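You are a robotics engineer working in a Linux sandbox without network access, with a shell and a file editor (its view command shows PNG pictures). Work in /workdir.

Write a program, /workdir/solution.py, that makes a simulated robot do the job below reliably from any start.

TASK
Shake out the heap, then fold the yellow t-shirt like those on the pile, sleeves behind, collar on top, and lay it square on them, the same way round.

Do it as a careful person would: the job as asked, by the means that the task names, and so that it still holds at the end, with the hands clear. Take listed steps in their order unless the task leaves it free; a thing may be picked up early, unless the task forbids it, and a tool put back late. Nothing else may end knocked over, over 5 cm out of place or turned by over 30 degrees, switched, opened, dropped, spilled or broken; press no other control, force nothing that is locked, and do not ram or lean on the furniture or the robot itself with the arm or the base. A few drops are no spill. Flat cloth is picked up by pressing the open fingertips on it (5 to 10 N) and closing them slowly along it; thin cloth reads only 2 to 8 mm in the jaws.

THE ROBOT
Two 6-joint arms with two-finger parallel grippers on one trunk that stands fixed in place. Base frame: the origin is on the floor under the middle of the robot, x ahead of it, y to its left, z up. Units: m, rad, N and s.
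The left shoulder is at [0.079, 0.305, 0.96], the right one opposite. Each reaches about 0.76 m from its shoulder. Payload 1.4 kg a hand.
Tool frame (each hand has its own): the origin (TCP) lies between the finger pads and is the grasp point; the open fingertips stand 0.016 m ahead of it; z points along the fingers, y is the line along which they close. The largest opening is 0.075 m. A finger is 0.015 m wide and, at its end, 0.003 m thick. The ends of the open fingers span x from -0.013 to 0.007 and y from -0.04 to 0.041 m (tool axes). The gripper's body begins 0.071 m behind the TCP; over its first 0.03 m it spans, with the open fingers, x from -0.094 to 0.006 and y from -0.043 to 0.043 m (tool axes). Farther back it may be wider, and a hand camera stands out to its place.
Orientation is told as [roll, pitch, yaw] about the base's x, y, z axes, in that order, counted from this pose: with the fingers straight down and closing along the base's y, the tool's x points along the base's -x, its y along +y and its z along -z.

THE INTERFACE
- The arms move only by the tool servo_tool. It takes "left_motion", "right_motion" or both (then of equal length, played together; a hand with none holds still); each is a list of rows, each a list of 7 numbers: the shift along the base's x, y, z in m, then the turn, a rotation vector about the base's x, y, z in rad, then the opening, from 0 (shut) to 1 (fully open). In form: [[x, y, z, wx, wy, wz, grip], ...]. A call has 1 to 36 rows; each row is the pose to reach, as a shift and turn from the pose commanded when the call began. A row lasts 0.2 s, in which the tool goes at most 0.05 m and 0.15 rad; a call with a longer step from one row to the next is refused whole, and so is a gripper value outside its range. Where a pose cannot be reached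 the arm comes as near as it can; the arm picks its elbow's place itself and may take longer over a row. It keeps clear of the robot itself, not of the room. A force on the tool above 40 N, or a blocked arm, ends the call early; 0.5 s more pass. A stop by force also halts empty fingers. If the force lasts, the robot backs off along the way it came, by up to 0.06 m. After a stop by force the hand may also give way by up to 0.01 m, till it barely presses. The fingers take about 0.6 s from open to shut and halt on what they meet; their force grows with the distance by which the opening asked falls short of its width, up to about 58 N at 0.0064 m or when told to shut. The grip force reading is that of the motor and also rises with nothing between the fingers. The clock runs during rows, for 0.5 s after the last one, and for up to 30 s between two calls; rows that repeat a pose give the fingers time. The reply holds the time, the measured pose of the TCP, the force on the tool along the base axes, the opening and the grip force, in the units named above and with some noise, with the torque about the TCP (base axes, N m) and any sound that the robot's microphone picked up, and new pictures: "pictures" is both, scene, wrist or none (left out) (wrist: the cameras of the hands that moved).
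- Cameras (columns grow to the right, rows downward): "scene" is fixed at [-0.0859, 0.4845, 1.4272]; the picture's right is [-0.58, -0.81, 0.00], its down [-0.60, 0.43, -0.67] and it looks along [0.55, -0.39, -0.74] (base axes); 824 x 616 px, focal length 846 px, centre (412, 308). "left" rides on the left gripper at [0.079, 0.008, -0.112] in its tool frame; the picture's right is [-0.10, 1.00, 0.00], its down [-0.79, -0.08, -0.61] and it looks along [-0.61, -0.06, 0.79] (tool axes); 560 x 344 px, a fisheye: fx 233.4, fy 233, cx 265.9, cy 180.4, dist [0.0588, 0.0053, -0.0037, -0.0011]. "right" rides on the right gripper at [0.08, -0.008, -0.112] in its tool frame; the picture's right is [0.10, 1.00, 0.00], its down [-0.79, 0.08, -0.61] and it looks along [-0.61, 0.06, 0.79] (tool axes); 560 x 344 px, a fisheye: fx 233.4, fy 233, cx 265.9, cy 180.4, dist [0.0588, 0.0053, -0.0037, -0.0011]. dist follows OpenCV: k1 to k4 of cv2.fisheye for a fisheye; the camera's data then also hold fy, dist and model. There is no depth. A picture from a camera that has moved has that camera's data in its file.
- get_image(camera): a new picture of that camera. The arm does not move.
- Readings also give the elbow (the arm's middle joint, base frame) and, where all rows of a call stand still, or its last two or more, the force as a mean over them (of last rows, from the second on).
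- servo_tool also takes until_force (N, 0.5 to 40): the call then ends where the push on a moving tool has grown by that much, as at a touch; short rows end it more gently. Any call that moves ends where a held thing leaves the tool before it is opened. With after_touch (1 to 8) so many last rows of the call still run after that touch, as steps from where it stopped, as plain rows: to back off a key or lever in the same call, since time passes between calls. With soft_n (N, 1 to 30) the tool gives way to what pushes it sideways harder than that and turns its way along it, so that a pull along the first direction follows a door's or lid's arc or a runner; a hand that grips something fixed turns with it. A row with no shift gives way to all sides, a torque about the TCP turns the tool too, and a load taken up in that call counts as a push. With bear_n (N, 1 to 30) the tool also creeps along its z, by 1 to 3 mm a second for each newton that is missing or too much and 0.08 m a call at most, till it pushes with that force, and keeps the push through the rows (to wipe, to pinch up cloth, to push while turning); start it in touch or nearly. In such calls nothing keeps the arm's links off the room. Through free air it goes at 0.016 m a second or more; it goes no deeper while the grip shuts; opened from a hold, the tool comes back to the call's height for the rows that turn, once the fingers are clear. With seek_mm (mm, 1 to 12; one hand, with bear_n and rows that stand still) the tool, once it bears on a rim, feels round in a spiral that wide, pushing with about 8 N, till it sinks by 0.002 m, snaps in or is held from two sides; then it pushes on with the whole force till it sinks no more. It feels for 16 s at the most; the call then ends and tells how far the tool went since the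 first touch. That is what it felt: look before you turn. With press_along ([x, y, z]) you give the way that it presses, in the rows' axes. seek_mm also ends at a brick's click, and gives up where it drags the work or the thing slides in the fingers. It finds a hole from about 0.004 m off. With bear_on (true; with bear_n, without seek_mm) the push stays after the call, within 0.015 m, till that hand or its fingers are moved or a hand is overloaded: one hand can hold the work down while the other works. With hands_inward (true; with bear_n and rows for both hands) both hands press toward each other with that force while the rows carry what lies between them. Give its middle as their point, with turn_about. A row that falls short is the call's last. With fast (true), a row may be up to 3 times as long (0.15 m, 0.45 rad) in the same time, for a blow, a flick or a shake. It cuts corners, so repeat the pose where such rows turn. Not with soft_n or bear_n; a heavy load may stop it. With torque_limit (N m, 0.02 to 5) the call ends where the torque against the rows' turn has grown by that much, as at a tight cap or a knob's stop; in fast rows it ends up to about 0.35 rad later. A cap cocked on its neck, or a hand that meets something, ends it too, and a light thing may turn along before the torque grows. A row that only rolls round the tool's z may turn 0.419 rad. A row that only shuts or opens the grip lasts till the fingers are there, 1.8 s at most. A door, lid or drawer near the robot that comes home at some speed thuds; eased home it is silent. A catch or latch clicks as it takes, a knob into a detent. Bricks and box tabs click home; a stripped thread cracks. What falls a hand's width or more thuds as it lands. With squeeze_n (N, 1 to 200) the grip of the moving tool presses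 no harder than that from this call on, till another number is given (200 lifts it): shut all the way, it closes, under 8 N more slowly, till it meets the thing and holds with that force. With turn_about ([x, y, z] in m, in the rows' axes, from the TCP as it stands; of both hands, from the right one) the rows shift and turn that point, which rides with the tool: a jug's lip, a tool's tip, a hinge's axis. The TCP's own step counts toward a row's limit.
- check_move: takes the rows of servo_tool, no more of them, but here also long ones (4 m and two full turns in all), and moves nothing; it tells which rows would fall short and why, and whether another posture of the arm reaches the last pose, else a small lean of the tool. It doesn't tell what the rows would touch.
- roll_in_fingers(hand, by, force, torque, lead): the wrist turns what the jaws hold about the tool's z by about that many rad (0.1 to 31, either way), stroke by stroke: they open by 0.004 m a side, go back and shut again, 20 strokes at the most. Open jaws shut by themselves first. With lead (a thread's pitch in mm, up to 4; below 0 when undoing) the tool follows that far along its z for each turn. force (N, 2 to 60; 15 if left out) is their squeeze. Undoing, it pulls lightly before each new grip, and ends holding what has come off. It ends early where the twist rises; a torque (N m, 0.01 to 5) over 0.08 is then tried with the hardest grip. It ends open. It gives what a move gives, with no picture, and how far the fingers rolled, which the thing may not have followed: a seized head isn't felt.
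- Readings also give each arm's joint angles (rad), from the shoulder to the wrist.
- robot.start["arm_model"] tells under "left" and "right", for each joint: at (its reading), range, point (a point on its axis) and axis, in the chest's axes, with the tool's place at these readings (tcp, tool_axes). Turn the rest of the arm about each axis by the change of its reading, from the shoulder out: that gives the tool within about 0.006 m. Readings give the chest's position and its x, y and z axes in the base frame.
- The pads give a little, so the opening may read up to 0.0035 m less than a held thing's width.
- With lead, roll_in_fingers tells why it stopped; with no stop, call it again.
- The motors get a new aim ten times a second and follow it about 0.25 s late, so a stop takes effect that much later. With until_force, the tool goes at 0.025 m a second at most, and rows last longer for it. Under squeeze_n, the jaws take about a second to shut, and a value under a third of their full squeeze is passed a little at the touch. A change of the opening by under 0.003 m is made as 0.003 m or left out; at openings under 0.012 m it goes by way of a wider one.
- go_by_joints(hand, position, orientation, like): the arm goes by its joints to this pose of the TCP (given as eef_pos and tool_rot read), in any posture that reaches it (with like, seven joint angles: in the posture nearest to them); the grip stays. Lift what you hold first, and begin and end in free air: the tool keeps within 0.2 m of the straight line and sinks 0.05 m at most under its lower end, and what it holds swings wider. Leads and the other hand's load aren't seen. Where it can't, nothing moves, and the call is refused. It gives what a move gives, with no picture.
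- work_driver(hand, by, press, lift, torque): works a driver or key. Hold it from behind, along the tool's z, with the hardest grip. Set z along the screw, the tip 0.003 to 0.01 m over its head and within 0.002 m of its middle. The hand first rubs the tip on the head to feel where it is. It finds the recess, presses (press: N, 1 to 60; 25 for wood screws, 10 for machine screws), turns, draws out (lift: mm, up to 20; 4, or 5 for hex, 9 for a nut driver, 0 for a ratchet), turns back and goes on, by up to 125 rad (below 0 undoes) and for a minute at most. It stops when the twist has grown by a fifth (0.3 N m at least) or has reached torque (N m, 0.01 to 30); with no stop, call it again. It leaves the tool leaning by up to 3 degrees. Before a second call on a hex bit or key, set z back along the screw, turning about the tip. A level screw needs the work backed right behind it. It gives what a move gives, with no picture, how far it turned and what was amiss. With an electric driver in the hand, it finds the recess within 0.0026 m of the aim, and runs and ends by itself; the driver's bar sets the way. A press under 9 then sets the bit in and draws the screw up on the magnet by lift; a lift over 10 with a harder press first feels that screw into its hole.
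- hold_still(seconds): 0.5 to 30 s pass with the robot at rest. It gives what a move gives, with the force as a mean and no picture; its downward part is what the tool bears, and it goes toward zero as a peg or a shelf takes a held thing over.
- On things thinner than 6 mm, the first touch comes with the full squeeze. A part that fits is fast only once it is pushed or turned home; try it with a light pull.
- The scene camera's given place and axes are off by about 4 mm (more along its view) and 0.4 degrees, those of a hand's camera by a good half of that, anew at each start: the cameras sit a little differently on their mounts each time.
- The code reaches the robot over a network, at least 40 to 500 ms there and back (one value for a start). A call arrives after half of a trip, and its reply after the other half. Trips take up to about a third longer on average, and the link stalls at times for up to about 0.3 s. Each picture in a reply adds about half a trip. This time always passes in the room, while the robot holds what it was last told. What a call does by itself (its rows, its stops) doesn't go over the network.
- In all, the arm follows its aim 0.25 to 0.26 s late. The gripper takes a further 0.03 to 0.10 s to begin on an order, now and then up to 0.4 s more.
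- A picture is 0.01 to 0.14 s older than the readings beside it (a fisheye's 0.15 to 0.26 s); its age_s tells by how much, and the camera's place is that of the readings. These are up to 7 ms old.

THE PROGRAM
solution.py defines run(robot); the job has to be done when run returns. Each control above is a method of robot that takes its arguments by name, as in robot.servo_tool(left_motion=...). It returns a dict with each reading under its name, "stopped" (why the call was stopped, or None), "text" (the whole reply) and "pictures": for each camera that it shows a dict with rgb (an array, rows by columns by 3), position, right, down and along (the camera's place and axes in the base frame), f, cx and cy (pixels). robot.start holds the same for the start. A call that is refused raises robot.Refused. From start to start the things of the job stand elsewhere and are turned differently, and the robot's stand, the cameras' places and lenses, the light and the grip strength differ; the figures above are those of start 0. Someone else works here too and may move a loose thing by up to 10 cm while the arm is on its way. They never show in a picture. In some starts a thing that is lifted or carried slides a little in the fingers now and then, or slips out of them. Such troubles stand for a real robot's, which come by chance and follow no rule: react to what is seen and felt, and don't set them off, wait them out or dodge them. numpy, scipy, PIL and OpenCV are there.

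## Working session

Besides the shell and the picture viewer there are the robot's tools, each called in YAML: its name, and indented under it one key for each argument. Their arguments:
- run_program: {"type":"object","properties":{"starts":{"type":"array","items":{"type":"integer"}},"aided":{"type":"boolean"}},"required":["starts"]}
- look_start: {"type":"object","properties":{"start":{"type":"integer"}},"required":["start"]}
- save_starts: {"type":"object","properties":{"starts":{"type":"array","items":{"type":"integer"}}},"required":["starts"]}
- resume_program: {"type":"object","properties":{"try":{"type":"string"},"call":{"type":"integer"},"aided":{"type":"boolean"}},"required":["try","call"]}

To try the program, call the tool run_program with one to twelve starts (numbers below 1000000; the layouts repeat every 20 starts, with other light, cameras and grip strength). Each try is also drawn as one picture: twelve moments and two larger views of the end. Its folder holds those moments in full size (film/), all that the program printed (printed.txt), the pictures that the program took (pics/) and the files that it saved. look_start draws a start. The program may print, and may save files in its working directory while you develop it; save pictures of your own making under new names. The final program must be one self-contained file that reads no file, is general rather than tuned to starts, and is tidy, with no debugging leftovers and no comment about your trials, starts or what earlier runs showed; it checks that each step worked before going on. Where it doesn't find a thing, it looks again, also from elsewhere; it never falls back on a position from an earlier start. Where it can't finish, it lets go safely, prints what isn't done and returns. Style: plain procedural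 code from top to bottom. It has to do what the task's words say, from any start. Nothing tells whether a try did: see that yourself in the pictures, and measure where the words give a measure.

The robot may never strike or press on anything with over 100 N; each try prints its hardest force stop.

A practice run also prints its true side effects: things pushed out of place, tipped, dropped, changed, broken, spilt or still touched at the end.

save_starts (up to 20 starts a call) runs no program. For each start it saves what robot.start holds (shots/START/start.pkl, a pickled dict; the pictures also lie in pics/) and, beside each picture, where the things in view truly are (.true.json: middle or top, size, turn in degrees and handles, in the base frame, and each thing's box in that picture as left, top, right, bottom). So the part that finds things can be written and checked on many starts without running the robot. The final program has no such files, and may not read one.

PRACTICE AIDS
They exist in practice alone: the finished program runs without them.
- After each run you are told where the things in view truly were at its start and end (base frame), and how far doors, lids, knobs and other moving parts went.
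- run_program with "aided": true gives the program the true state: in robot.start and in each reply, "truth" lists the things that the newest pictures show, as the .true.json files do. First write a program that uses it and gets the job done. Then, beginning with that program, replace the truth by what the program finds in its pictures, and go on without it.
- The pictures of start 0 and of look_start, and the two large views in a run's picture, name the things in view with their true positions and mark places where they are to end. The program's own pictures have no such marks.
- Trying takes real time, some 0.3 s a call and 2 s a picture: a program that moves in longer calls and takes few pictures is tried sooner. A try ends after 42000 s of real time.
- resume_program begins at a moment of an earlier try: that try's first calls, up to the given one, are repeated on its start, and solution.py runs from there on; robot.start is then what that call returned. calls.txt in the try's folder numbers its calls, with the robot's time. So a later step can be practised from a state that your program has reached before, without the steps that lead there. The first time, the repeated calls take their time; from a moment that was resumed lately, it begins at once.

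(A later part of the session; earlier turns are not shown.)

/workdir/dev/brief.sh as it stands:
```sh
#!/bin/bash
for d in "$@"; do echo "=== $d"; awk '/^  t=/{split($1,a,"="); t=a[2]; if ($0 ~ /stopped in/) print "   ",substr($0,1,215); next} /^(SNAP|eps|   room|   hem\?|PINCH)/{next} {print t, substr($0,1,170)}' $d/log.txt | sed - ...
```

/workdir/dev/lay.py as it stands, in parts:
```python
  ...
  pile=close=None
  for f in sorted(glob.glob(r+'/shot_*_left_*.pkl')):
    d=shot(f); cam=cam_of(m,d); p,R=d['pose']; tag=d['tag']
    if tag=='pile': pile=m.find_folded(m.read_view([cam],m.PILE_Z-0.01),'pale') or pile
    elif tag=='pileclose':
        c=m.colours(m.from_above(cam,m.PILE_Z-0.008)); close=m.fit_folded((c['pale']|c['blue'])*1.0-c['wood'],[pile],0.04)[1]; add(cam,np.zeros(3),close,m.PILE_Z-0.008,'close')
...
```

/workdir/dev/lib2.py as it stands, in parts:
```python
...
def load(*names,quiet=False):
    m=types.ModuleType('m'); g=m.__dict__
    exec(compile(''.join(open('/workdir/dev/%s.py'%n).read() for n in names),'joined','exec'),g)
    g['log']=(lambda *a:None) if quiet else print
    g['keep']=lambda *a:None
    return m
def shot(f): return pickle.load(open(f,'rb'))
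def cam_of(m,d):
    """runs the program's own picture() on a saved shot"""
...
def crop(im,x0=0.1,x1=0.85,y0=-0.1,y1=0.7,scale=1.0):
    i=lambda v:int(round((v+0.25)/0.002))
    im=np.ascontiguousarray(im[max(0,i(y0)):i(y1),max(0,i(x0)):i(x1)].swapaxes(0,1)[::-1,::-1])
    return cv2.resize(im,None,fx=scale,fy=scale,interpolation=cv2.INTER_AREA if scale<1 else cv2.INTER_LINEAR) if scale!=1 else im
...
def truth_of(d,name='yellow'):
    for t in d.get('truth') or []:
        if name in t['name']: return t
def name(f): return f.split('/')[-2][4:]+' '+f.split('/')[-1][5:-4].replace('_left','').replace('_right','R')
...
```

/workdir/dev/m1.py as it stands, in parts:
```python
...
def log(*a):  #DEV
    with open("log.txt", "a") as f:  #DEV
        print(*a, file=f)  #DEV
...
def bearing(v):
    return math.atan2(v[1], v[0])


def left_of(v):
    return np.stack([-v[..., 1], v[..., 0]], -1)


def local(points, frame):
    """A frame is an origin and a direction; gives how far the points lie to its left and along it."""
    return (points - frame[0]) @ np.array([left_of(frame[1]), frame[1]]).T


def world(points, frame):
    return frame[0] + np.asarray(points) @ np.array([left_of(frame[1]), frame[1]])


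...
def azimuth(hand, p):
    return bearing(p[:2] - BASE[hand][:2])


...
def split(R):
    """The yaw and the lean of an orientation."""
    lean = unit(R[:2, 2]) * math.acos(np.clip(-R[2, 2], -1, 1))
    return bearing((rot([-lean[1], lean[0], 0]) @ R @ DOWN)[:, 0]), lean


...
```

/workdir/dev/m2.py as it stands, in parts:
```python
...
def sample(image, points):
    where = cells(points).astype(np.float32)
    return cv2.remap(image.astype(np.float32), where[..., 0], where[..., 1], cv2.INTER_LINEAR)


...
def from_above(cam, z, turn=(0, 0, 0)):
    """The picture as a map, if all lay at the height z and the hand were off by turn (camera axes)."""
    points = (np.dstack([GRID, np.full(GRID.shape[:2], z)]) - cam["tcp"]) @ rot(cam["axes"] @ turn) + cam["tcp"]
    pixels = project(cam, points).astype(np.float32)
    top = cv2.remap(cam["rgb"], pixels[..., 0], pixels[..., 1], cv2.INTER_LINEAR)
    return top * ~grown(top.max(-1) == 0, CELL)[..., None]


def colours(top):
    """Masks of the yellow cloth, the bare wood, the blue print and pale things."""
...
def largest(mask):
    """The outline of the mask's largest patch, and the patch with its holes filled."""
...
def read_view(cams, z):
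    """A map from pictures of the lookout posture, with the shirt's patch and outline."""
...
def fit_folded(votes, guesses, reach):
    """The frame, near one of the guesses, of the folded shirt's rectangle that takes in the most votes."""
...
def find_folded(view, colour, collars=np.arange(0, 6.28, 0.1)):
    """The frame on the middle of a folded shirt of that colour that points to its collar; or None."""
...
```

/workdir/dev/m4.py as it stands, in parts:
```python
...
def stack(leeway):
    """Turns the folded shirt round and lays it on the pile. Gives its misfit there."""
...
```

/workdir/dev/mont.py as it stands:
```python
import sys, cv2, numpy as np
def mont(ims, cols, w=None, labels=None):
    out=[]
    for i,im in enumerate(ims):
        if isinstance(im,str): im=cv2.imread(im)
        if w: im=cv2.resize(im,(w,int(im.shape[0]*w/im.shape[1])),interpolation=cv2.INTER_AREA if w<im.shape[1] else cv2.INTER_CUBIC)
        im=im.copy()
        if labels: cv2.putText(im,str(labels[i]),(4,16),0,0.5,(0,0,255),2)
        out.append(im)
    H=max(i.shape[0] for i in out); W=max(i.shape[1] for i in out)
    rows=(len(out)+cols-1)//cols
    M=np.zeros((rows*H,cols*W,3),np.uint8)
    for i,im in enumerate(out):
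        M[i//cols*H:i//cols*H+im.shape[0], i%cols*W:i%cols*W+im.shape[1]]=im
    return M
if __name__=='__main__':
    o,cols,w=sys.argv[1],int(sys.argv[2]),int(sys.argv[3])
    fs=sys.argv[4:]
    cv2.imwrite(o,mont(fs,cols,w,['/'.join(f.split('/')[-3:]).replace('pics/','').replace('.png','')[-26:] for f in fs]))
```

View /workdir/view/a.png

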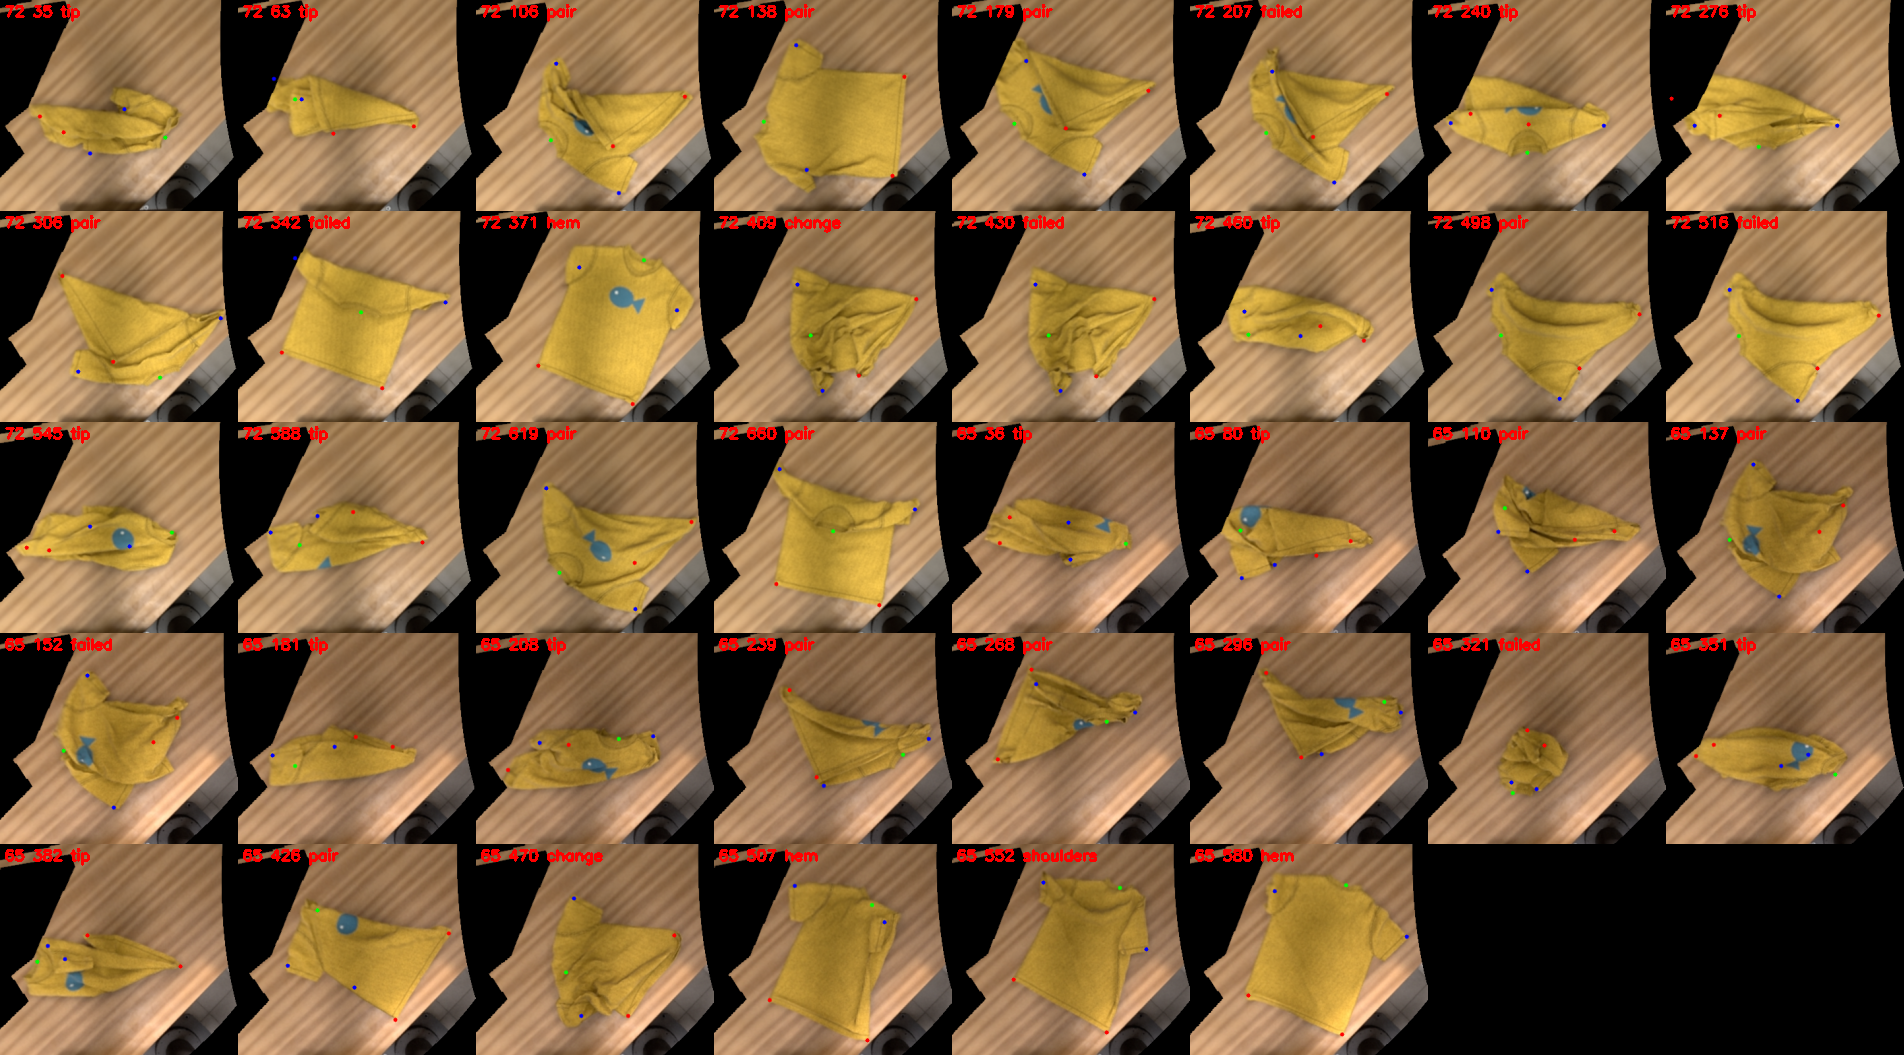

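```bash
cd /workdir; cat > /tmp/t43.py <<'E'
import sys; sys.path.insert(0,'/workdir/dev')
from lib2 import *
m=load('m1','m2',quiet=True); ims=[];names=[]
for f in sorted(glob.glob('runs/043_start82/shot_*_flipped.pkl'))+sorted(glob.glob('runs/043_start82/shot_*_onpile.pkl')):
    d=shot(f); cam=cam_of(m,d); v=m.read_view([cam],0.797 if d['t']>370 else 0.755)
    im=np.ascontiguousarray(v['top'][...,::-1]); 
    im2=im.copy(); im2[v['yellow']]=(0,0,255); im2[v['pale']]=(255,255,0)
    c=v['outline'].mean(0)
    for x in (im,im2): ims.append(crop(x,c[0]-0.2,c[0]+0.2,c[1]-0.2,c[1]+0.2,1.5)); names.append(name(f))
cv2.imwrite('/workdir/view/a.png',mont(ims,4,None,names))
E
python3 /tmp/t43.py; grep -h "folded white" runs/043_start82/log.txt | sed -n '1p;$p'; grep -h "folded white" runs/043_start79/log.txt | sed -n '1p;$p' | cut -c1-200;  awk '/MOVE lay/{f=1} f' runs/043_start82/log.txt | sed 's/array//g; s/np.float64//g' | grep -E "SNAP|FINAL|white" | cut -c1-200 | head -24
```

```text
    folded white t-shirt [0.011, 0.572, 0.771] -47.0 0
    folded white t-shirt [0.011, 0.572, 0.771] -47.0 0
    folded white t-shirt [0.042, 0.565, 0.771] -75.0 0
    folded white t-shirt [0.043, 0.565, 0.771] -75.0 0
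    folded white t-shirt [0.011, 0.572, 0.771] -47.0 0
SNAP 47 pinched left [[0.515, 0.516, 0.745], [0.487, 0.409, 0.748], [0.496, 0.417, 0.749], [0.469, 0.433, 0.752]] [0.557, 0.444, 0.742] 0.27 0.785
SNAP 48 towing left [[0.442, 0.512, 0.815], [0.432, 0.424, 0.845], [0.442, 0.433, 0.845], [0.448, 0.453, 0.861]] [0.471, 0.469, 0.8] 0.1 1.024
    folded white t-shirt [0.011, 0.572, 0.771] -47.0 0
SNAP 49 towing left [[0.043, 0.712, 0.826], [0.105, 0.651, 0.85], [0.105, 0.662, 0.851], [0.094, 0.679, 0.868]] [0.091, 0.707, 0.81] 0.1 1.034
    folded white t-shirt [0.011, 0.572, 0.771] -47.0 0
SNAP 50 towing left [[0.01, 0.676, 0.786], [0.056, 0.593, 0.79], [0.062, 0.6, 0.785], [0.031, 0.613, 0.793]] [0.073, 0.67, 0.783] 0.27 0.837
    folded white t-shirt [0.011, 0.572, 0.771] -47.0 0
SNAP 51 released left [[0.01, 0.676, 0.786], [0.057, 0.594, 0.79], [0.062, 0.6, 0.785], [0.032, 0.613, 0.793]] [0.073, 0.671, 0.783] 0.3 0.822
SNAP 52 flipped left [[0.01, 0.676, 0.786], [0.056, 0.593, 0.79], [0.062, 0.6, 0.785], [0.032, 0.613, 0.793]] [0.072, 0.67, 0.783] 0.31 0.812
FINAL sizes [0.023 0.039] edges [ 0.026 -0.001  0.012  0.026] out [0.005 0.022 0.009 0.041] turn 0.03 print 0.001
SNAP 53 after_None left [[0.01, 0.676, 0.786], [0.056, 0.593, 0.79], [0.062, 0.6, 0.785], [0.032, 0.613, 0.793]] [0.072, 0.67, 0.783] 0.31 0.812
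SNAP 54 more left [[0.01, 0.676, 0.786], [0.056, 0.593, 0.79], [0.062, 0.6, 0.785], [0.032, 0.613, 0.793]] [0.072, 0.67, 0.783] 0.31 0.812
SNAP 55 more left [[0.01, 0.676, 0.786], [0.056, 0.593, 0.79], [0.062, 0.6, 0.785], [0.032, 0.613, 0.793]] [0.072, 0.67, 0.783] 0.31 0.812
SNAP 56 onpile left [[0.01, 0.676, 0.786], [0.056, 0.593, 0.79], [0.062, 0.6, 0.785], [0.032, 0.613, 0.793]] [0.072, 0.67, 0.783] 0.31 0.812
    folded white t-shirt [0.011, 0.572, 0.771] -47.0 0
SNAP 58 pinched left [[0.011, 0.676, 0.787], [0.057, 0.593, 0.79], [0.062, 0.601, 0.786], [0.03, 0.612, 0.789]] [0.072, 0.668, 0.783] 0.29 0.824
    folded white t-shirt [0.011, 0.572, 0.771] -47.0 0
SNAP 59 towing left [[-0.027, 0.678, 0.85], [-0.039, 0.567, 0.835], [0.065, 0.582, 0.95], [-0.035, 0.657, 0.98]] [0.053, 0.673, 1.059] 0.14 1.193
SNAP 60 hang scene [[0.433, 0.632, 1.019], [0.393, 0.628, 1.005], [0.397, 0.523, 1.136], [0.454, 0.638, 1.157]] [0.466, 0.552, 1.232] 0.11 1.368
SNAP 61 after_None left [[0.45, 0.48, 0.745], [0.396, 0.482, 0.744], [0.393, 0.315, 0.741], [0.499, 0.355, 0.752]] [0.457, 0.247, 0.75] 0.41 0.799
SNAP 63 hang scene [[0.434, 0.595, 1.151], [0.426, 0.609, 1.307], [0.342, 0.687, 1.001], [0.523, 0.659, 0.916]] [0.386, 0.695, 0.938] 0.15 1.363
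SNAP 64 after_tip left [[0.466, 0.248, 0.755], [0.442, 0.112, 0.742], [0.356, 0.409, 0.766], [0.544, 0.487, 0.742]] [0.391, 0.467, 0.749] 0.48 0.808
SNAP 66 hang scene [[0.496, 0.571, 0.949], [0.397, 0.611, 0.901], [0.389, 0.634, 1.129], [0.508, 0.599, 1.198]] [0.445, 0.611, 1.331] 0.11 1.369
```

View /workdir/view/a.png

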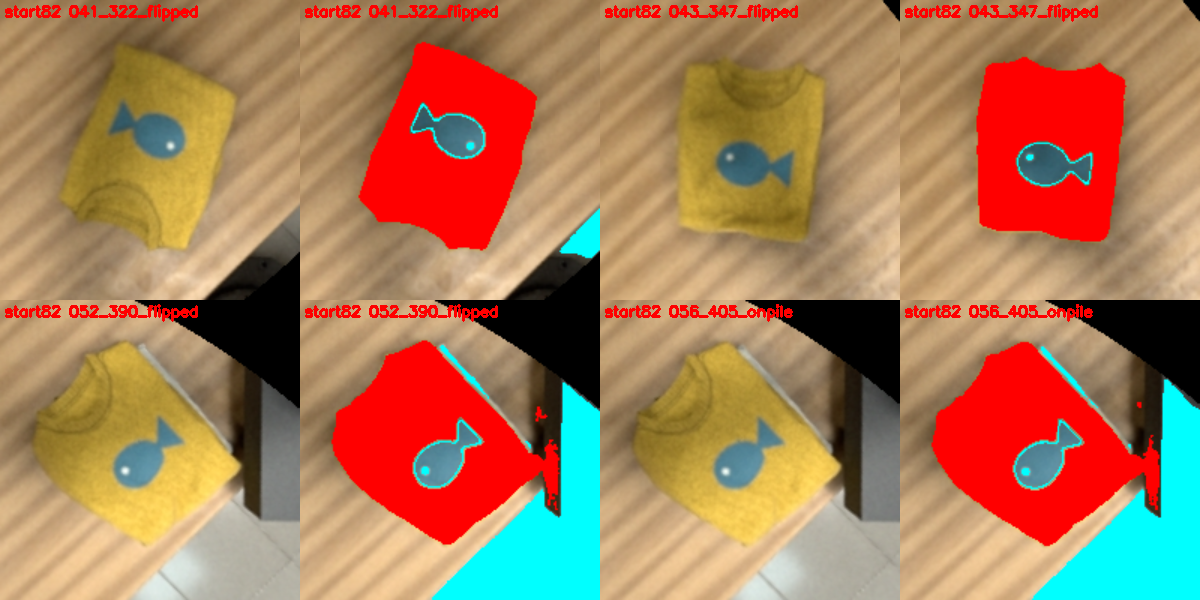

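```bash
cd /workdir; cat > /tmp/t44.py <<'E'
import sys; sys.path.insert(0,'/workdir/dev')
from lib2 import *
import final
m=final.m; ims=[];names=[]
np.set_printoptions(precision=1,suppress=True,linewidth=200,sign=' ')
def edge(mask,fr,along,side):
    us=np.arange(-0.16,0.16,0.001); v=m.sample(mask,m.world(np.stack(np.meshgrid(us,np.linspace(along-0.01,along+0.01,5)),-1),fr)).mean(0)>0.5
    return (us[v].max() if side>0 else us[v].min()) if v.any() else np.nan
def edge2(mask,fr,u,side):
    ws=np.arange(-0.18,0.18,0.001); v=m.sample(mask,m.world(np.stack(np.meshgrid(np.linspace(u-0.01,u+0.01,5),ws),-1),fr)).mean(1)>0.5
    return (ws[v].max() if side>0 else ws[v].min()) if v.any() else np.nan
for r in sorted(glob.glob('runs/04[23]_*'))+['runs/040_start40','runs/041_start40']:
  pile=close=None; tows=[]
  for f in sorted(glob.glob(r+'/shot_*_left_*.pkl')):
    tag=f[:-4].split('_')[-1]
    if tag not in('pile','pileclose','towing','pinched','flipped','released'): continue
    d=shot(f); cam=cam_of(m,d); p,R=d['pose']
    if tag=='pile': pile=m.find_folded(m.read_view([cam],m.PILE_Z-0.01),'pale') or pile
    elif tag=='pileclose':
        c=m.colours(m.from_above(cam,m.PILE_Z-0.008)); close=m.fit_folded((c['pale']|c['blue'])*1.0-c['wood'],[pile],0.04)[1]
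        wr=[edge(c['pale'],close,a,-1) for a in (0.06,-0.06)]
    elif tag=='pinched': tows=[]
    elif tag=='towing': tows.append((cam,p,R,d))
    elif tag=='flipped' and m.azimuth('left',p)>1.0 and len(tows)==3 and tows[1][1][2]>0.9:
        v=m.read_view([cam],0.797)
        fin=[(edge(v['patch'],pile,a,1),edge(v['patch'],pile,a,-1)) for a in (0.06,-0.06)]
        lean=[-(m.split(t[2])[1]@m.left_of(close[1])) for t in tows[1:]]
        tilt=[np.arcsin((t[2]@[-np.cos(0.56),0,-np.sin(0.56)])[2]) for t in tows]
        c=m.colours(m.from_above(tows[2][0],0.795)); ym=m.largest(c['yellow']|c['blue'])[1]
        hr=[edge(ym,close,a,-1) for a in (0.06,-0.04)]
        tip=m.local((tows[2][1]+0.016*tows[2][2][:,2])[:2],close)
        print(r[5:],'collar %.2f'%m.bearing(pile[1]),'tilt',np.array(tilt)*100,'| final L',np.array([x[0] for x in fin])*100-9.25,'R',np.array([x[1] for x in fin])*100+9.25,'front/back',np.array([edge2(v['patch'],pile,0,1)-0.1,edge2(v['patch'],pile,0,-1)+0.108])*100,'| held R',np.array(hr)*100+9.25,'white R',np.array(wr)*100+9.25,'tip',tip*100)
        tows=[]
E
python3 /tmp/t44.py
```

```text
042_start44 collar 1.17 tilt [ 0.8  0.5 -1.5] | final L [-0.4 -0.2] R [-0.6  1.3] front/back [ 2.2 -1.1] | held R [ 1.  -0.1] white R [ 0.7 -0.2] tip [-2.9 -6.9]
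042_start50 collar 0.87 tilt [ 0.7  1.4 -1.2] | final L [ 0.1  0.3] R [ 0.3  2.8] front/back [ 2.7  2.3] | held R [ 0.7  2.6] white R [-0. -0.] tip [-2.1 -5.4]
042_start55 collar 1.07 tilt [ 0.6  1.2 -1.6] | final L [ 0.5 -0.6] R [-2.1  0.5] front/back [ 2.2  0.8] | held R [-0.1  1.1] white R [-0.1  0.1] tip [-3.1 -6.3]
042_start57 collar 1.14 tilt [ 0.5  1.1 -1.4] | final L [ 1.1  0.3] R [ 1.   1.8] front/back [ 2.2  2.3] | held R [ 2.1  2.2] white R [ 0.3  0.1] tip [-2.5 -5.3]
042_start58 collar 1.03 tilt [ 0.7  2.3 -0.8] | final L [ 1.8  0.5] R [ 0.8  1.8] front/back [ 1.1  0.5] | held R [ 0.5  1.3] white R [-0.   0.4] tip [-2.9 -6.6]
043_start65 collar 0.60 tilt [  0.3  31.7   4. ] | final L [ 2.9  1.9] R [ 4.7  4. ] front/back [ 2.9  0.1] | held R [ 3.2  2.8] white R [-0.4  0.5] tip [-2.7 -6.5]
043_start66 collar 1.15 tilt [ 0.8  1.8 -1.9] | final L [ 1.2  0.9] R [-0.7 -0.1] front/back [ 2.2 -1.5] | held R [ 0.4 -0.2] white R [-0.1 -0.1] tip [-3.1 -7.5]
043_start67 collar 0.57 tilt [ 0.5 10.3 -1.1] | final L [ 1.7  1.2] R [ 1.4  2.6] front/back [ 1.   0.2] | held R [ 0.8  1.5] white R [-0. -0.] tip [-3.  -6.3]
043_start73 collar 0.65 tilt [  1.2  31.1   3.3] | final L [ 3.2  2.9] R [ 4.6  2.9] front/back [ 2.7 -0.5] | held R [ 3.1  2.1] white R [-0.4 -0.2] tip [-3.  -7.9]
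043_start79 collar 0.25 tilt [ 0.5 31.4 -0.5] | final L [ 2.7  1. ] R [ 3.4  2.5] front/back [ 1.1 -1.7] | held R [ 2.3  2.1] white R [-0.4  0.5] tip [-2. -7.]
043_start79 collar 0.26 tilt [ 0.4 30.  -1.1] | final L [ 2.   1.3] R [ 2.7  2.9] front/back [ 0.8 -1.7] | held R [ 1.8  2.4] white R [-0.3  0.6] tip [-2.  -7.2]
043_start82 collar 0.74 tilt [ 0.9  8.9 -1.5] | final L [ 2.8  1.1] R [ 1.5  1.4] front/back [ 2.5 -0.7] | held R [ 1.7  0.4] white R [ 0.2 -0.1] tip [-2.4 -6.8]
```

```bash
cd /workdir; cat > /tmp/t45.py <<'E'
import sys; sys.path.insert(0,'/workdir/dev')
from lib2 import *
np.set_printoptions(precision=1,suppress=True,linewidth=200,sign=' ')
first=True
for r in sorted(glob.glob('runs/04[23]_*')):
  for f in sorted(glob.glob(r+'/shot_*_left_flipped.pkl')):
    d=shot(f); y=truth_of(d); w=d.get('pile'); b=truth_of(d,'blue')
    if d['pose'][0][1]<0.5 or d['pose'][0][0]>0.25 or not w: continue
    if first: print(y); print(w); print([t for t in d['truth'] if t is not y]); first=False
    a=np.radians(w['yaw']+90); A=np.array([[-np.sin(a),np.cos(a)],[np.cos(a),np.sin(a)]])
    loc=lambda p:100*A@(np.array(p[:2])-w['centre'][:2])
    print(r[5:],'centre',loc(y['centre']),y.get('size'),y.get('yaw'),w['yaw'],'neck',loc(y['neck']),'hem',loc(y['own_corners'][0]),loc(y['own_corners'][1]),y['top_z'])
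E
python3 /tmp/t45.py
```

```text
{'name': 'yellow t-shirt', 'centre': [0.079, 0.578, 0.799], 'corners': [[-0.032, 0.526, 0.791], [0.104, 0.454, 0.791], [0.195, 0.675, 0.798], [0.048, 0.728, 0.789]], 'top_z': 0.828, 'own_corners': [[0.075, 0.672, 0.785], [0.138, 0.61, 0.791], [0.128, 0.592, 0.802], [0.086, 0.626, 0.79]], 'lies_open': 0.29, 'neck': [0.152, 0.693, 0.783]}
{'name': 'folded white t-shirt', 'centre': [0.089, 0.601, 0.771], 'size': [0.189, 0.229, 0.021], 'yaw': -22.0, 'tilt': 0, 'foot_top_z': [0.761, 0.782]}
[]
042_start44 centre [ 0.1 -2.5] None None -22.0 neck [-2.4 10.9] hem [ 4.   6.1] [-4.2  2.7] 0.828
042_start49 centre [ 0.2  0.2] None None -63.0 neck [-1.4 10.7] hem [  6.3  11.5] [-10.1  10.3] 0.819
042_start50 centre [ 0.6  0.7] None None -40.0 neck [-2.3 11.4] hem [  7.8  11.9] [-5.6  8.2] 0.82
042_start55 centre [ 0.   0.1] None None -27.0 neck [-1.  11.5] hem [ 1.   6.9] [-3.1  7.2] 0.817
042_start57 centre [ 1.2  1.8] None None -23.0 neck [-0.7 11.8] hem [  8.5  11.7] [-3.  12.7] 0.82
042_start58 centre [ 1.4  0.5] None None -32.0 neck [  0.5  11. ] hem [  6.4  10.6] [-3.2 11.1] 0.818
042_start59 centre [ 1.7 -1.2] None None -75.0 neck [  0.6  10.9] hem [ 4.9  4.3] [-5.9  3.6] 0.822
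043_start65 centre [ 3.1 -1. ] None None -57.0 neck [ 5.9  7.9] hem [ 7.3  5.8] [-1.6 12.8] 0.824
043_start66 centre [ 0.9 -2.5] None None -26.0 neck [  3.9  10.5] hem [ 5.   1.4] [-2.1  2.8] 0.817
043_start67 centre [ 2.  -0.9] None None -58.0 neck [ 3.1  9.6] hem [ 4.1  6.1] [-3.1  7.3] 0.824
043_start73 centre [ 3.4 -1.6] None None -53.0 neck [  4.7  10.7] hem [ 12.7   2.6] [ 0.3  7.4] 0.824
043_start79 centre [ 2.9 -3.2] None None -75.0 neck [ 3.6  9.1] hem [ 7.  -0.3] [-0.4  4.3] 0.826
043_start79 centre [ 2.7 -2.8] None None -75.0 neck [ 5.9  8.5] hem [ 5.8  0.3] [ 1.3  2.8] 0.824
043_start82 centre [ 1.9 -1.2] None None -47.0 neck [  3.   11.1] hem [ 7.7  7. ] [-1.5  4.7] 0.812
```

```bash
cd /workdir; for d in runs/02[89]_start40 runs/03*_start40 runs/04[01]_start40; do echo "$d: $(grep -E '^(MOVE|TROUBLE|MISFIT)' $d/log.txt | tail -6 | cut -c1-40 | tr '\n' ' ') | $(awk '/^# -+ stacking/{f=1} f&&/^def /{printf "%s ", $2}' $d/solution.py | sed 's/([^ ]*//g')"; done; ls runs | tr '\n' ' ' | cut -c1-1800
```

```text
runs/028_start40: MOVE sleeve 1 [0.2   0.318] MOVE corner -1 [-0.165  0.028] MOVE sleeve -1 [-0.202  0.294] MOVE half MOVE flip MOVE tow  | pile_in find_pile tow_path tow side_error set_down stack run 
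runs/029_start40:  | pile_in find_pile tow_path tow side_error set_down stack run run 
runs/031_start40:  | pile_in find_pile tow_path tow set_down stack run run 
runs/032_start40:  | pile_in find_pile tow_path tow set_down stack run run 
runs/033_start40:  | pile_in find_pile tow_path tow set_down stack run run 
runs/034_start40:  | pile_in find_pile tow_path tow set_down stack run run 
runs/035_start40:  | pile_in find_pile tow_path tow set_down stack run run 
runs/036_start40:  | pile_in find_pile tow_path tow set_down pat stack run run 
runs/037_start40:  | pile_in find_pile tow_path tow set_down pat stack run run 
runs/038_start40:  | pile_in find_pile tow_path tow set_down pat stack run run 
runs/039_start40:  | pile_in find_pile tow_path tow set_down pat stack run run 
runs/040_start40: MOVE tow MOVE lay MISFIT 1.65  | tow_path take_fold turn_round blade_poses pile_in find_pile lay_on_pile pat misfit stack run run 
runs/041_start40:  | pile_in find_pile tow_path tow set_down take_fold pat misfit stack run run 
002_start1 003_start0 004_start15 005_start11 005_start12 005_start14 005_start15 006_start0 006_start1 006_start12 006_start15 006_start17 006_start3 006_start7 006_start9 007_start0 007_start10 007_start11 007_start12 007_start13 007_start14 007_start16 007_start17 007_start19 007_start2 007_start6 007_start9 008_start10 009_start10 010_start0 010_start10 010_start11 010_start12 010_start13 010_start14 010_start16 010_start17 011_start10 012_start10 013_start10 014_start10 015_start10 016_start0 016_start1 016_start10 016_start11 016_start2 016_start3 016_start4 016_start5 016_start6 016_start7 016_start8 016_start9 017_start0 017_start1 017_start2 018_start17 018_start3 019_start0 019_start1 019_start10 019_start11 019_start2 019_start3 019_start4 019_start5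 019_start6 019_start7 019_start8 019_start9 020_start1 020_start10 020_start5 020_start9 021_start12 021_start13 021_start14 021_start15 021_start16 021_start17 021_start18 021_start19 021_start20 021_start21 021_start22 021_start23 022_start21 023_start21 024_start21 025_start21 026_start21 027_start24 027_start25 027_start26 027_start27 027_start28 027_start29 027_start30 027_start31 027_start32 027_start34 027_start37 027_start39 028_start25 028_start28 028_start29 028_start32 028_start33 028_start35 028_start36 028_start38 028_start40 028_start41 028_start42 028_start43 029_start40 030_start41 031_start40 032_start40 033_start40 034_start40 035_start40 036_start40 037_start40 038_start40 039_start40 040_start40 041_start40 042_start44 042_start45 042_start47 042_start49 042_start50 042_start52 042_start54 042_start55 042_start57 042_start58 042_start59 042_start62 043_start61 043_start63 043_start65 043_start66 043_start67 043_start68 043_start71 043_start72 043_start73 043_start76 043_start79 043_start82 
```

```bash
cd /workdir; for r in 031 033 035 037 038 039; do echo "=== $r"; awk '/^def run/{c++} c==2' runs/${r}_start40/solution.py | grep -v "^ *$" | cut -c1-170 | head -42; done | head -150
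```

```text
=== 031
def run(robot):
    S.update(robot=robot, reply=robot.start, grip={h: 0.1 for h in HANDS}, weight=np.eye(3) / 0.01 ** 2,
             pile=(np.array([0.067, 0.587]), unit([0.684, 0.729])))
    S["evidence"] = S["weight"] @ [0.018, -0.009, 0.019]
    S["origin"] = {h: measured(h) for h in HANDS}
    view = read_view([picture("left", "flipped")], TABLE_Z + 0.015)
    S.update(V)
    folded = find_folded(view, "yellow", np.pi + np.arange(-1, 1.01, 0.1))
    length = np.ptp(local(view["outline"], folded)[:, 1])
    edge = world([V.get("u", 0), ends_at(view, folded, 0)[0]], folded)
    roll = wrap(bearing(folded[1]) + np.pi / 2 - azimuth("left", edge))
    bite = pinch(view, {"left": (edge, folded[1])}, V["bite"], rolls={"left": roll}, doubt=0.02, scoop=V["scoop"])
    snap("left", "pinched"); snap("scene", "pinched")
    if V.get("full"):
        tow(-folded[1], S["pile"])
        snap("left", "towing"); snap("scene", "towing")
        set_down(S["pile"], (FOLDED_LENGTH + length) / 2 + 0.011 - bite)
        snap("left", "released")
        look(spin_for(S["pile"][0]), "flipped")
    else:
        p, R = measured("left")
        for z, back in ((0.02, 0.01), (0.09, 0.04)):
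            play({"left": line(S["origin"]["left"], (p + at(-back * folded[1], z), R), 0, 0.03)})
            snap("left", "lifted"); snap("scene", "lifted")
    print(open("log.txt").read())
V = dict(bite=0.052, scoop=0.0, film=True, closing=[(0.25, 0.1, 0.125), (0.5, 0.3, 0.25), (0.75, 0.7, 0.5), (0.88, 0.85, 0.625), (1, 1, 0.75), (1, 1, 1)])
=== 033
def run(robot):
    S.update(robot=robot, reply=robot.start, grip={h: 0.1 for h in HANDS}, weight=np.eye(3) / 0.01 ** 2,
             pile=(np.array([0.067, 0.587]), unit([0.684, 0.729])))
    S["evidence"] = S["weight"] @ [0.018, -0.009, 0.019]
    S["origin"] = {h: measured(h) for h in HANDS}
    view = read_view([picture("left", "flipped")], TABLE_Z + 0.015)
    S.update(V)
    folded = find_folded(view, "yellow", np.pi + np.arange(-1, 1.01, 0.1))
    length = np.ptp(local(view["outline"], folded)[:, 1])
    edge = world([V.get("u", 0), ends_at(view, folded, 0)[0] + V.get("inset", 0)], folded)
    roll = wrap(bearing(folded[1]) + np.pi / 2 - azimuth("left", edge))
    bite = pinch(view, {"left": (edge, folded[1])}, V["bite"], rolls={"left": roll}, doubt=0.02, scoop=V["scoop"])
    snap("left", "pinched"); snap("scene", "pinched")
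    if V.get("full"):
        tow(-folded[1], S["pile"])
        snap("left", "towing"); snap("scene", "towing")
        set_down(S["pile"], (FOLDED_LENGTH + length) / 2 + 0.011 - bite - V.get("inset", 0))
        snap("left", "released")
        look(spin_for(S["pile"][0]), "flipped")
    else:
        p, R = measured("left")
        for z, back in ((0.09, 0.02),):
            play({"left": line(S["origin"]["left"], pose_at("left", p + at(-back * folded[1], z), split(R)[0]), 0, 0.03)})
            snap("left", "lifted"); snap("scene", "lifted")
    print([l[l.find("open"):][:11] for l in open("log.txt") if " open " in l])
V = dict(bite=0.045, inset=0.032, dip=0.0, scoop=0.0, film=True, closing=[(0.25, 0, 0.25), (0.5, 0, 0.5), (0.7, 0, 0.7), (0.9, 0, 1)])
=== 035
def run(robot):
    global TOW_LEAN
    S.update(robot=robot, reply=robot.start, grip={h: 0.1 for h in HANDS}, weight=np.eye(3) / 0.01 ** 2,
             pile=(np.array([0.067, 0.587]), unit([0.684, 0.729])))
    S["evidence"] = S["weight"] @ [0.018, -0.009, 0.019]
    S["origin"] = {h: measured(h) for h in HANDS}
    view = read_view([picture("left", "flipped")], TABLE_Z + 0.015)
    S.update(V)
    TOW_LEAN = V.get("lean", 0.4)
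    folded = find_folded(view, "yellow", np.pi + np.arange(-1, 1.01, 0.1))
    length = np.ptp(local(view["outline"], folded)[:, 1])
    edge = world([V.get("u", 0), ends_at(view, folded, 0)[0] + V.get("inset", 0)], folded)
    roll = wrap(bearing(folded[1]) + np.pi / 2 - azimuth("left", edge))
    bite = pinch(view, {"left": (edge, folded[1])}, V["bite"], {"left": TOW_LEAN * left_of(folded[1])}, {"left": roll}, doubt=0.02)
    snap("left", "pinched"); snap("scene", "pinched")
    if V.get("full"):
        tow(-folded[1], S["pile"])
        snap("left", "towing"); snap("scene", "towing")
        set_down(S["pile"], (FOLDED_LENGTH + length) / 2 + 0.011 - bite - V.get("inset", 0))
        snap("left", "released")
        look(spin_for(S["pile"][0]), "flipped")
    else:
        p, R = measured("left")
        for z, back in ((0.09, 0.02),):
            play({"left": line(S["origin"]["left"], pose_at("left", p + at(-back * folded[1], z), *split(R)), 0, 0.03)})
            snap("left", "lifted"); snap("scene", "lifted")
    print([l[l.find("open"):][:11] for l in open("log.txt") if " open " in l])
V = dict(bite=0.052, full=True, trail=0.13, lean=0.4)
=== 037
def run(robot):
    global TOW_LEAN
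    S.update(robot=robot, reply=robot.start, grip={h: 0.1 for h in HANDS}, weight=np.eye(3) / 0.01 ** 2,
             pile=(np.array([0.067, 0.587]), unit([0.684, 0.729])))
    S["evidence"] = S["weight"] @ [0.018, -0.009, 0.019]
    S["origin"] = {h: measured(h) for h in HANDS}
    view = read_view([picture("left", "flipped")], TABLE_Z + 0.015)
    S.update(V)
    TOW_LEAN = V.get("lean", 0.4)
    folded = find_folded(view, "yellow", np.pi + np.arange(-1, 1.01, 0.1))
    length = np.ptp(local(view["outline"], folded)[:, 1])
    edge = world([V.get("u", 0), ends_at(view, folded, 0)[0] + V.get("inset", 0)], folded)
    roll = wrap(bearing(folded[1]) + np.pi / 2 - azimuth("left", edge))
    bite = pinch(view, {"left": (edge, folded[1])}, V["bite"], {"left": TOW_LEAN * left_of(folded[1])}, {"left": roll}, doubt=0.02)
    snap("left", "pinched"); snap("scene", "pinched")
    if V.get("full"):
        tow(-folded[1], S["pile"])
        snap("left", "towing"); snap("scene", "towing")
        set_down(S["pile"], (FOLDED_LENGTH + length) / 2 + 0.011 - bite - V.get("inset", 0))
        snap("left", "released")
        if V.get("pat"):
            pat(S["pile"], V["pat"], 0.025)
            snap("left", "patted")
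        look(spin_for(S["pile"][0]), "flipped")
    else:
        p, R = measured("left")
        for z, back in ((0.09, 0.02),):
            play({"left": line(S["origin"]["left"], pose_at("left", p + at(-back * folded[1], z), *split(R)), 0, 0.03)})
            snap("left", "lifted"); snap("scene", "lifted")
    print([l[l.find("open"):][:11] for l in open("log.txt") if " open " in l])
V = dict(bite=0.056, full=True, trail=0.135, lean=0.2, back=0.0, last=0.15, film=True, low=0.025, reach=0.615)
=== 038
def run(robot):
    global TOW_LEAN
    S.update(robot=robot, reply=robot.start, grip={h: 0.1 for h in HANDS}, weight=np.eye(3) / 0.01 ** 2,
             pile=(np.array([0.067, 0.587]), unit([0.684, 0.729])))
    S["evidence"] = S["weight"] @ [0.018, -0.009, 0.019]
    S["origin"] = {h: measured(h) for h in HANDS}
    view = read_view([picture("left", "flipped")], TABLE_Z + 0.015)
    S.update(V)
    TOW_LEAN = V.get("lean", 0.4)
    folded = find_folded(view, "yellow", np.pi + np.arange(-1, 1.01, 0.1))
    length = np.ptp(local(view["outline"], folded)[:, 1])
    edge = world([V.get("u", 0), ends_at(view, folded, 0)[0] + V.get("inset", 0)], folded)
    roll = wrap(bearing(folded[1]) + np.pi / 2 - azimuth("left", edge))
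    bite = pinch(view, {"left": (edge, folded[1])}, V["bite"], {"left": TOW_LEAN * left_of(folded[1])}, {"left": roll}, doubt=0.02)
    snap("left", "pinched")
    if V.get("full"):
        tow(-folded[1], S["pile"])
        snap("left", "way")
        set_down(S["pile"], (FOLDED_LENGTH + length) / 2 + 0.011 - bite - V.get("inset", 0))
        snap("left", "released")
        if V.get("pat"):
            pat(S["pile"], V["pat"], 0.025)
            snap("left", "patted")
        look(spin_for(S["pile"][0]), "flipped")
    else:
        p, R = measured("left")
        for z, back in ((0.09, 0.02),):
            play({"left": line(S["origin"]["left"], pose_at("left", p + at(-back * folded[1], z), *split(R)), 0, 0.03)})
            snap("left", "lifted"); snap("scene", "lifted")
    print([l[l.find("open"):][:11] for l in open("log.txt") if " open " in l])
V = dict(bite=0.052, full=True, lean=0.3, film=True)
=== 039
def run(robot):
    S.update(robot=robot, reply=robot.start, grip={h: 0.1 for h in HANDS}, weight=np.eye(3) / 0.01 ** 2,
```

```bash
cd /workdir; for r in 039 040 041; do echo "=== $r"; awk '/^def run/{c++} c==2' runs/${r}_start40/solution.py | grep -v "^ *$" | cut -c1-190 | tail -n +5 | head -44; done; cat /tmp/t25.py | head -60; cat dev/fake2.py | head -70
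```

```text
=== 039
    S["origin"] = {h: measured(h) for h in HANDS}
    view = read_view([picture("left", "flipped")], TABLE_Z + 0.015)
    S.update(V)
    pile, lean, u = S["pile"], V["lean"], V["u"]
    folded = find_folded(view, "yellow", np.pi + np.arange(-1, 1.01, 0.1))
    length = np.ptp(local(view["outline"], folded)[:, 1])
    edge = world([0, ends_at(view, folded, 0)[0]], folded)
    roll = wrap(bearing(folded[1]) + np.pi / 2 - azimuth("left", edge))
    pinch(view, {"left": (edge, folded[1])}, 0.03, {"left": 0.2 * left_of(folded[1])}, {"left": roll}, doubt=0.02)
    tow(-folded[1], (np.array([0.17, 0.47]), heading(0.0)))
    release(["left"], opening=0.025, sweep=np.array([-0.025, 0]))
    view = read_view([look(0.6, "flipped")], TABLE_Z + 0.015)
    folded = find_folded(view, "yellow", np.arange(-1, 1.01, 0.1)) or (np.array([0.44, 0.47]), heading(0.0))
    edge = world([u, ends_at(view, folded, u)[0]], folded)
    roll = wrap(bearing(folded[1]) + np.pi / 2 - azimuth("left", edge))
    bite = pinch(view, {"left": (edge, folded[1])}, V["bite"], {"left": lean * left_of(folded[1])}, {"left": roll}, doubt=0.02)
    snap("left", "pinched")
    hang = length - bite + 0.005
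    p, R = measured("left")
    yaw = split(R)[0]
    def go(p, yaw, frame, back=0.0):
        carry({"left": ([], pose_at("left", p, yaw, world([lean, back], (0, frame[1]))))}, 0.03)
    go(p + at(0.02 * folded[1], 0.1), yaw, folded); snap("left", "towing")
    go(p + at(0.04 * folded[1], 0.16), yaw, folded, 0.2); snap("left", "towing")
    go(p + at(0.07 * folded[1], 0.24), yaw, folded, 0.3); snap("left", "towing"); snap("scene", "hang")
    yaw = bearing(pile[1]) + np.pi / 2
    for k, (part, angle, back) in enumerate(((1.15, 1.62, 0.4), (1, 1.57, 0.4), (0.93, 1.15, 0.3), (0.93, 0.75, 0.2), (0.97, 0.4, 0.1), (1, 0.15, 0))):
        gone, height = part * hang * heading(angle)
        R = posed(yaw, world([lean, back], (0, pile[1])))
        go(at(world([u, FOLDED_LENGTH / 2 - gone - V.get("shift", 0)], pile), PILE_Z + height) - 0.016 * R[:, 2], yaw, pile, back)
        if k in (1, 3):
            snap("left", "towing"); snap("scene", "hang")
    snap("left", "laid")
    release(["left"], opening=0.025, sweep=-0.025 * pile[1])
    snap("left", "released")
    look(spin_for(S["pile"][0]), "flipped")
    print([l[l.find("open"):][:11] for l in open("log.txt") if " open " in l])
V = dict(bite=0.052, lean=-0.56, u=-0.02)
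=== 040
    S.update(V)
    stack(9)
    if V.get("fetch"):
        take_off_pile(overview("onpile", PILE_Z, spin_for(S["pile"][0])))
        look(1.2, "after")
    print([l[l.find("open"):][:11] for l in open("log.txt") if " open " in l and "left" in l])
V = dict(less=0.14, fetch=True)
=== 041
    view = read_view([picture("left", "flipped")], TABLE_Z + 0.015)
    for step in V:
        folded = find_folded(view, "yellow", np.pi + np.arange(-1, 1.01, 0.1))
        if step[0] == "look":
            view = read_view([look(0, "flipped")], TABLE_Z + 0.015)
            continue
        kind, across, bite, sweep = step
        take_fold(view, folded, across, bite)
        p, R = measured("left")
        snap("left", "pinched")
        if kind == "lift":
            carry({"left": ([p + 0.03 * UP], pose_at("left", p + at(0.03 * folded[1], 0.125), *split(R)))}, 0.03)
            snap("left", "towing"); snap("scene", "hang")
            carry({"left": ([p + at(0.01 * folded[1], 0.07)], pose_at("left", p + 0.012 * UP, *split(R)))}, 0.03)
        release(["left"], opening=0.025, sweep=-sweep * folded[1])
    print([l[l.find("open"):][:11] for l in open("log.txt") if " open " in l and "left" in l])
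V = [("crease", 0.06, 0.038, 0), ("crease", -0.06, 0.038, 0), ("look",), ("lift", 0, 0.045, 0.025), ("look",), ("lift", 0, 0.052, 0), ("look",), ("lift", 0, 0.045, 0.025), ("look",)]
import sys,time; sys.path.insert(0,'/workdir/dev')
from fake2 import *
m=setup(); r=begin(m,False)
v3=view_of(m,'039_start40/shot_001*flipped.pkl',0.755); f3=m.find_folded(v3,'yellow'); f3b=(np.array([0.40,0.19]),m.heading(np.pi-0.33))
v3['outline']=m.world(m.local(v3['outline'],f3),f3b)
v4=view_of(m,'039_start40/shot_003*flipped.pkl',0.755); f4=m.find_folded(v4,'yellow')
P=pickle.load(open('/tmp/piles.pkl','rb'))
for k,t in P.items():
  for off in ((0,0),(-0.045,-0.012)):
    pile=(np.array(t['centre'][:2])+off,m.heading(np.radians(t['yaw']+90))); m.S['pile']=pile; m.look(0); print('==',k,int(t['yaw']+90),off,end=' '); t0=r.r['t']
    try:
        if False: pass
        else: m.turn_round(v3,f3b); m.look(0.6); m.lay_on_pile(v4,f4)
    except m.Trouble as e: print('TROUBLE',e,end=' ')
    print('t %.0f'%(r.r['t']-t0)); m.look(m.spin_for(pile[0]))
"""A robot that only checks row limits, reach and how near the arms come."""
import sys; sys.path.insert(0,'/workdir/dev')
from lib2 import *
from scipy.spatial.transform import Rotation as Rt
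def skeleton(m,h,p,R):
    q=m.inverse(h,p,R); out=m.at(m.heading(q[0]),0); w=lambda a:np.sin(a)*out+np.cos(a)*m.UP
    a=m.BASE[h]+0.02*out; b=a+0.264*w(q[1]); c=b+0.2522*w(q[1]+q[2]-0.24); d=p-R@m.TOOL; e=p+R@[-0.044,0,-0.08]
    return np.vstack([np.linspace(u,v,8) for u,v in ((a,b),(b,c),(c,d),(d,e),(e,p))]+[p+m.HULL@R.T])
class Fake:
    class Refused(Exception): pass
    def __init__(s,m,sid=10):
        s.m=m; s.start=pickle.load(open(f'/workdir/shots/{sid}/start.pkl','rb')); s.r=dict(s.start); s.r['stopped']=None; s.r['text']=''; s.cam=None; s.verbose=True
        s.pose={h:(np.array(s.r[h+'_eef_pos']),Rt.from_euler('xyz',s.r[h+'_tool_rot']).as_matrix()@m.DOWN) for h in m.HANDS}
    def servo_tool(s,fast=False,**k):
        m=s.m; hs=[h for h in m.HANDS if h+'_motion' in k]; n=len(k[hs[0]+'_motion']); assert n<=36
        p0=dict(s.pose); near=1; notes=set()
        for i in range(n):
            for h in hs:
                r=k[h+'_motion'][i]; p=p0[h][0]+r[:3]; R=m.rot(r[3:6])@p0[h][1]; f=3 if fast else 1
                assert 0<=r[6]<=1
                assert np.linalg.norm(p-s.pose[h][0])<=0.05*f,('step',p,s.pose[h][0]); assert np.linalg.norm(m.rotvec(R@s.pose[h][1].T))<=0.15*f,'turn'
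                q=m.inverse(h,p,R)
                if np.any(q<m.LOW-0.025) or np.any(q>m.HIGH+0.025) or q[2]<0.25: notes.add('OUT %s %s %s'%(h,p.round(2),q.round(2)))
                if m.room(p,R)<0.004: notes.add('ROOM %s %.3f'%(h,m.room(p,R)))
                if p[2]<0.74: notes.add('LOW '+h)
                s.pose[h]=(p,R); s.r[h+'_opening']=max(0.004,r[6]*0.075)
            near=min(near,m.clearance(s.pose))
        for h in hs:
            p,R=s.pose[h]; s.r[h+'_force']=[0,0,8.]; s.r[h+'_eef_pos']=list(p); s.r[h+'_tool_rot']=list(Rt.from_matrix(R@m.DOWN).as_euler('xyz'))
        s.r['t']+=0.2*n+0.7
        if s.verbose or notes or near<0.02: print('  t=%.1f n=%d'%(s.r['t'],n),*['%s %s y%.1f l%s'%(h[0],s.pose[h][0].round(3),m.split(s.pose[h][1])[0],m.split(s.pose[h][1])[1].round(1)) for h in hs],'near %.3f'%near,list(notes)[:2] or '')
        return dict(s.r)
    def get_image(s,camera): return dict(pictures={camera:s.start['pictures'][camera]})
def setup(verbose=True):
    m=load('m1','m2','m3','m4',quiet=True); m.snap=lambda *a:None
    m.shift_of=lambda *a:(np.zeros(2),1)
    return m
def view_of(m,f,z=0.744,eps=None):
    old=dict(m.S); cam=cam_of(m,shot(glob.glob('/workdir/runs/'+f)[0])); v=m.read_view([cam],z); m.S.update(old); return v
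def begin(m,verbose=True):
    r=Fake(m); r.verbose=verbose
    m.S.update(robot=r,reply=r.r,grip={h:1. for h in m.HANDS},pile=None,weight=np.eye(3)*400,evidence=np.zeros(3),limit=1e9)
    m.S['origin']={h:m.measured(h) for h in m.HANDS}
    return r
Fake.hold_still=lambda s,seconds:dict(s.r)
```

```bash
cd /workdir; cat > /tmp/t46.py <<'E'
import sys,re; sys.path.insert(0,'/workdir/dev')
from lib2 import *
m=load('m1','m2',quiet=True); out=[]
for r in sorted(glob.glob('runs/04[23]_*')):
    L=open(r+'/log.txt').read().split('\n'); n=None; move=None; cnt=0
    for i,l in enumerate(L):
        if l.startswith('SNAP') and l.split()[2] not in('hang','more'): n=int(l.split()[1])
        if l.startswith('MOVE'): move=l.split()[1]
        if l.startswith('PINCH') and move in('sleeve','tuck','corner'):
            a=[np.array(x.split(','),float) for x in re.findall(r'array\(\[([^\]]*)\]',l)]
            d=shot(glob.glob(r+'/shot_%03d_*'%n)[0]); v=m.read_view([cam_of(m,d)],0.744)
            dist=cv2.distanceTransform(v['patch'].astype(np.uint8),cv2.DIST_L2,5)*2
            room=float(m.sample(dist,(a[0]+0.022*a[1])[None,None])[0,0])
            res=''
            for l2 in L[i+1:]:
                if l2.startswith(('MOVE','SNAP')): break
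                if l2.startswith('EMPTY'): res+=' E'+l2.split()[-1]
                if l2.startswith('TROUBLE'): res+=' !'
            out.append((move,room,r[-2:],l.split(' r ')[1][:5],res))
for mv in('sleeve','tuck','corner'):
    print(mv,' | '.join('%.0f %s r%s%s'%x[1:] for x in sorted(out) if x[0]==mv and (x[4] or x[1]<16)), 'n',sum(x[0]==mv for x in out))
E
python3 /tmp/t46.py
```

```text
sleeve 14 61 r0.620 E[0.0] E[0.0] E[0.0] ! | 15 61 r0.617 E[0.0] E[0.0] E[0.0] ! | 15 61 r0.621 E[0.0] E[0.0] E[0.0] ! | 16 62 r0.534 | 16 49 r0.575 E['left'] | 17 61 r0.616 E[0.0] E[0.0] E[0.0] ! | 17 61 r0.623 E[0.0] E[0.0] E[0.0] ! | 18 61 r0.618 E[0.0] E[0.0] E[0.0] ! | 19 59 r0.587 E['left'] | 20 79 r0.593 E[0.0] E[0.0] | 22 79 r0.585 E[0.0] | 22 65 r0.600 E[0.0016] | 22 73 r0.594 E[0.0] n 42
tuck 22 73 r0.594 E[0.0] n 7
corner 19 76 r0.215 E[0.0007] E[0.0] n 38
```

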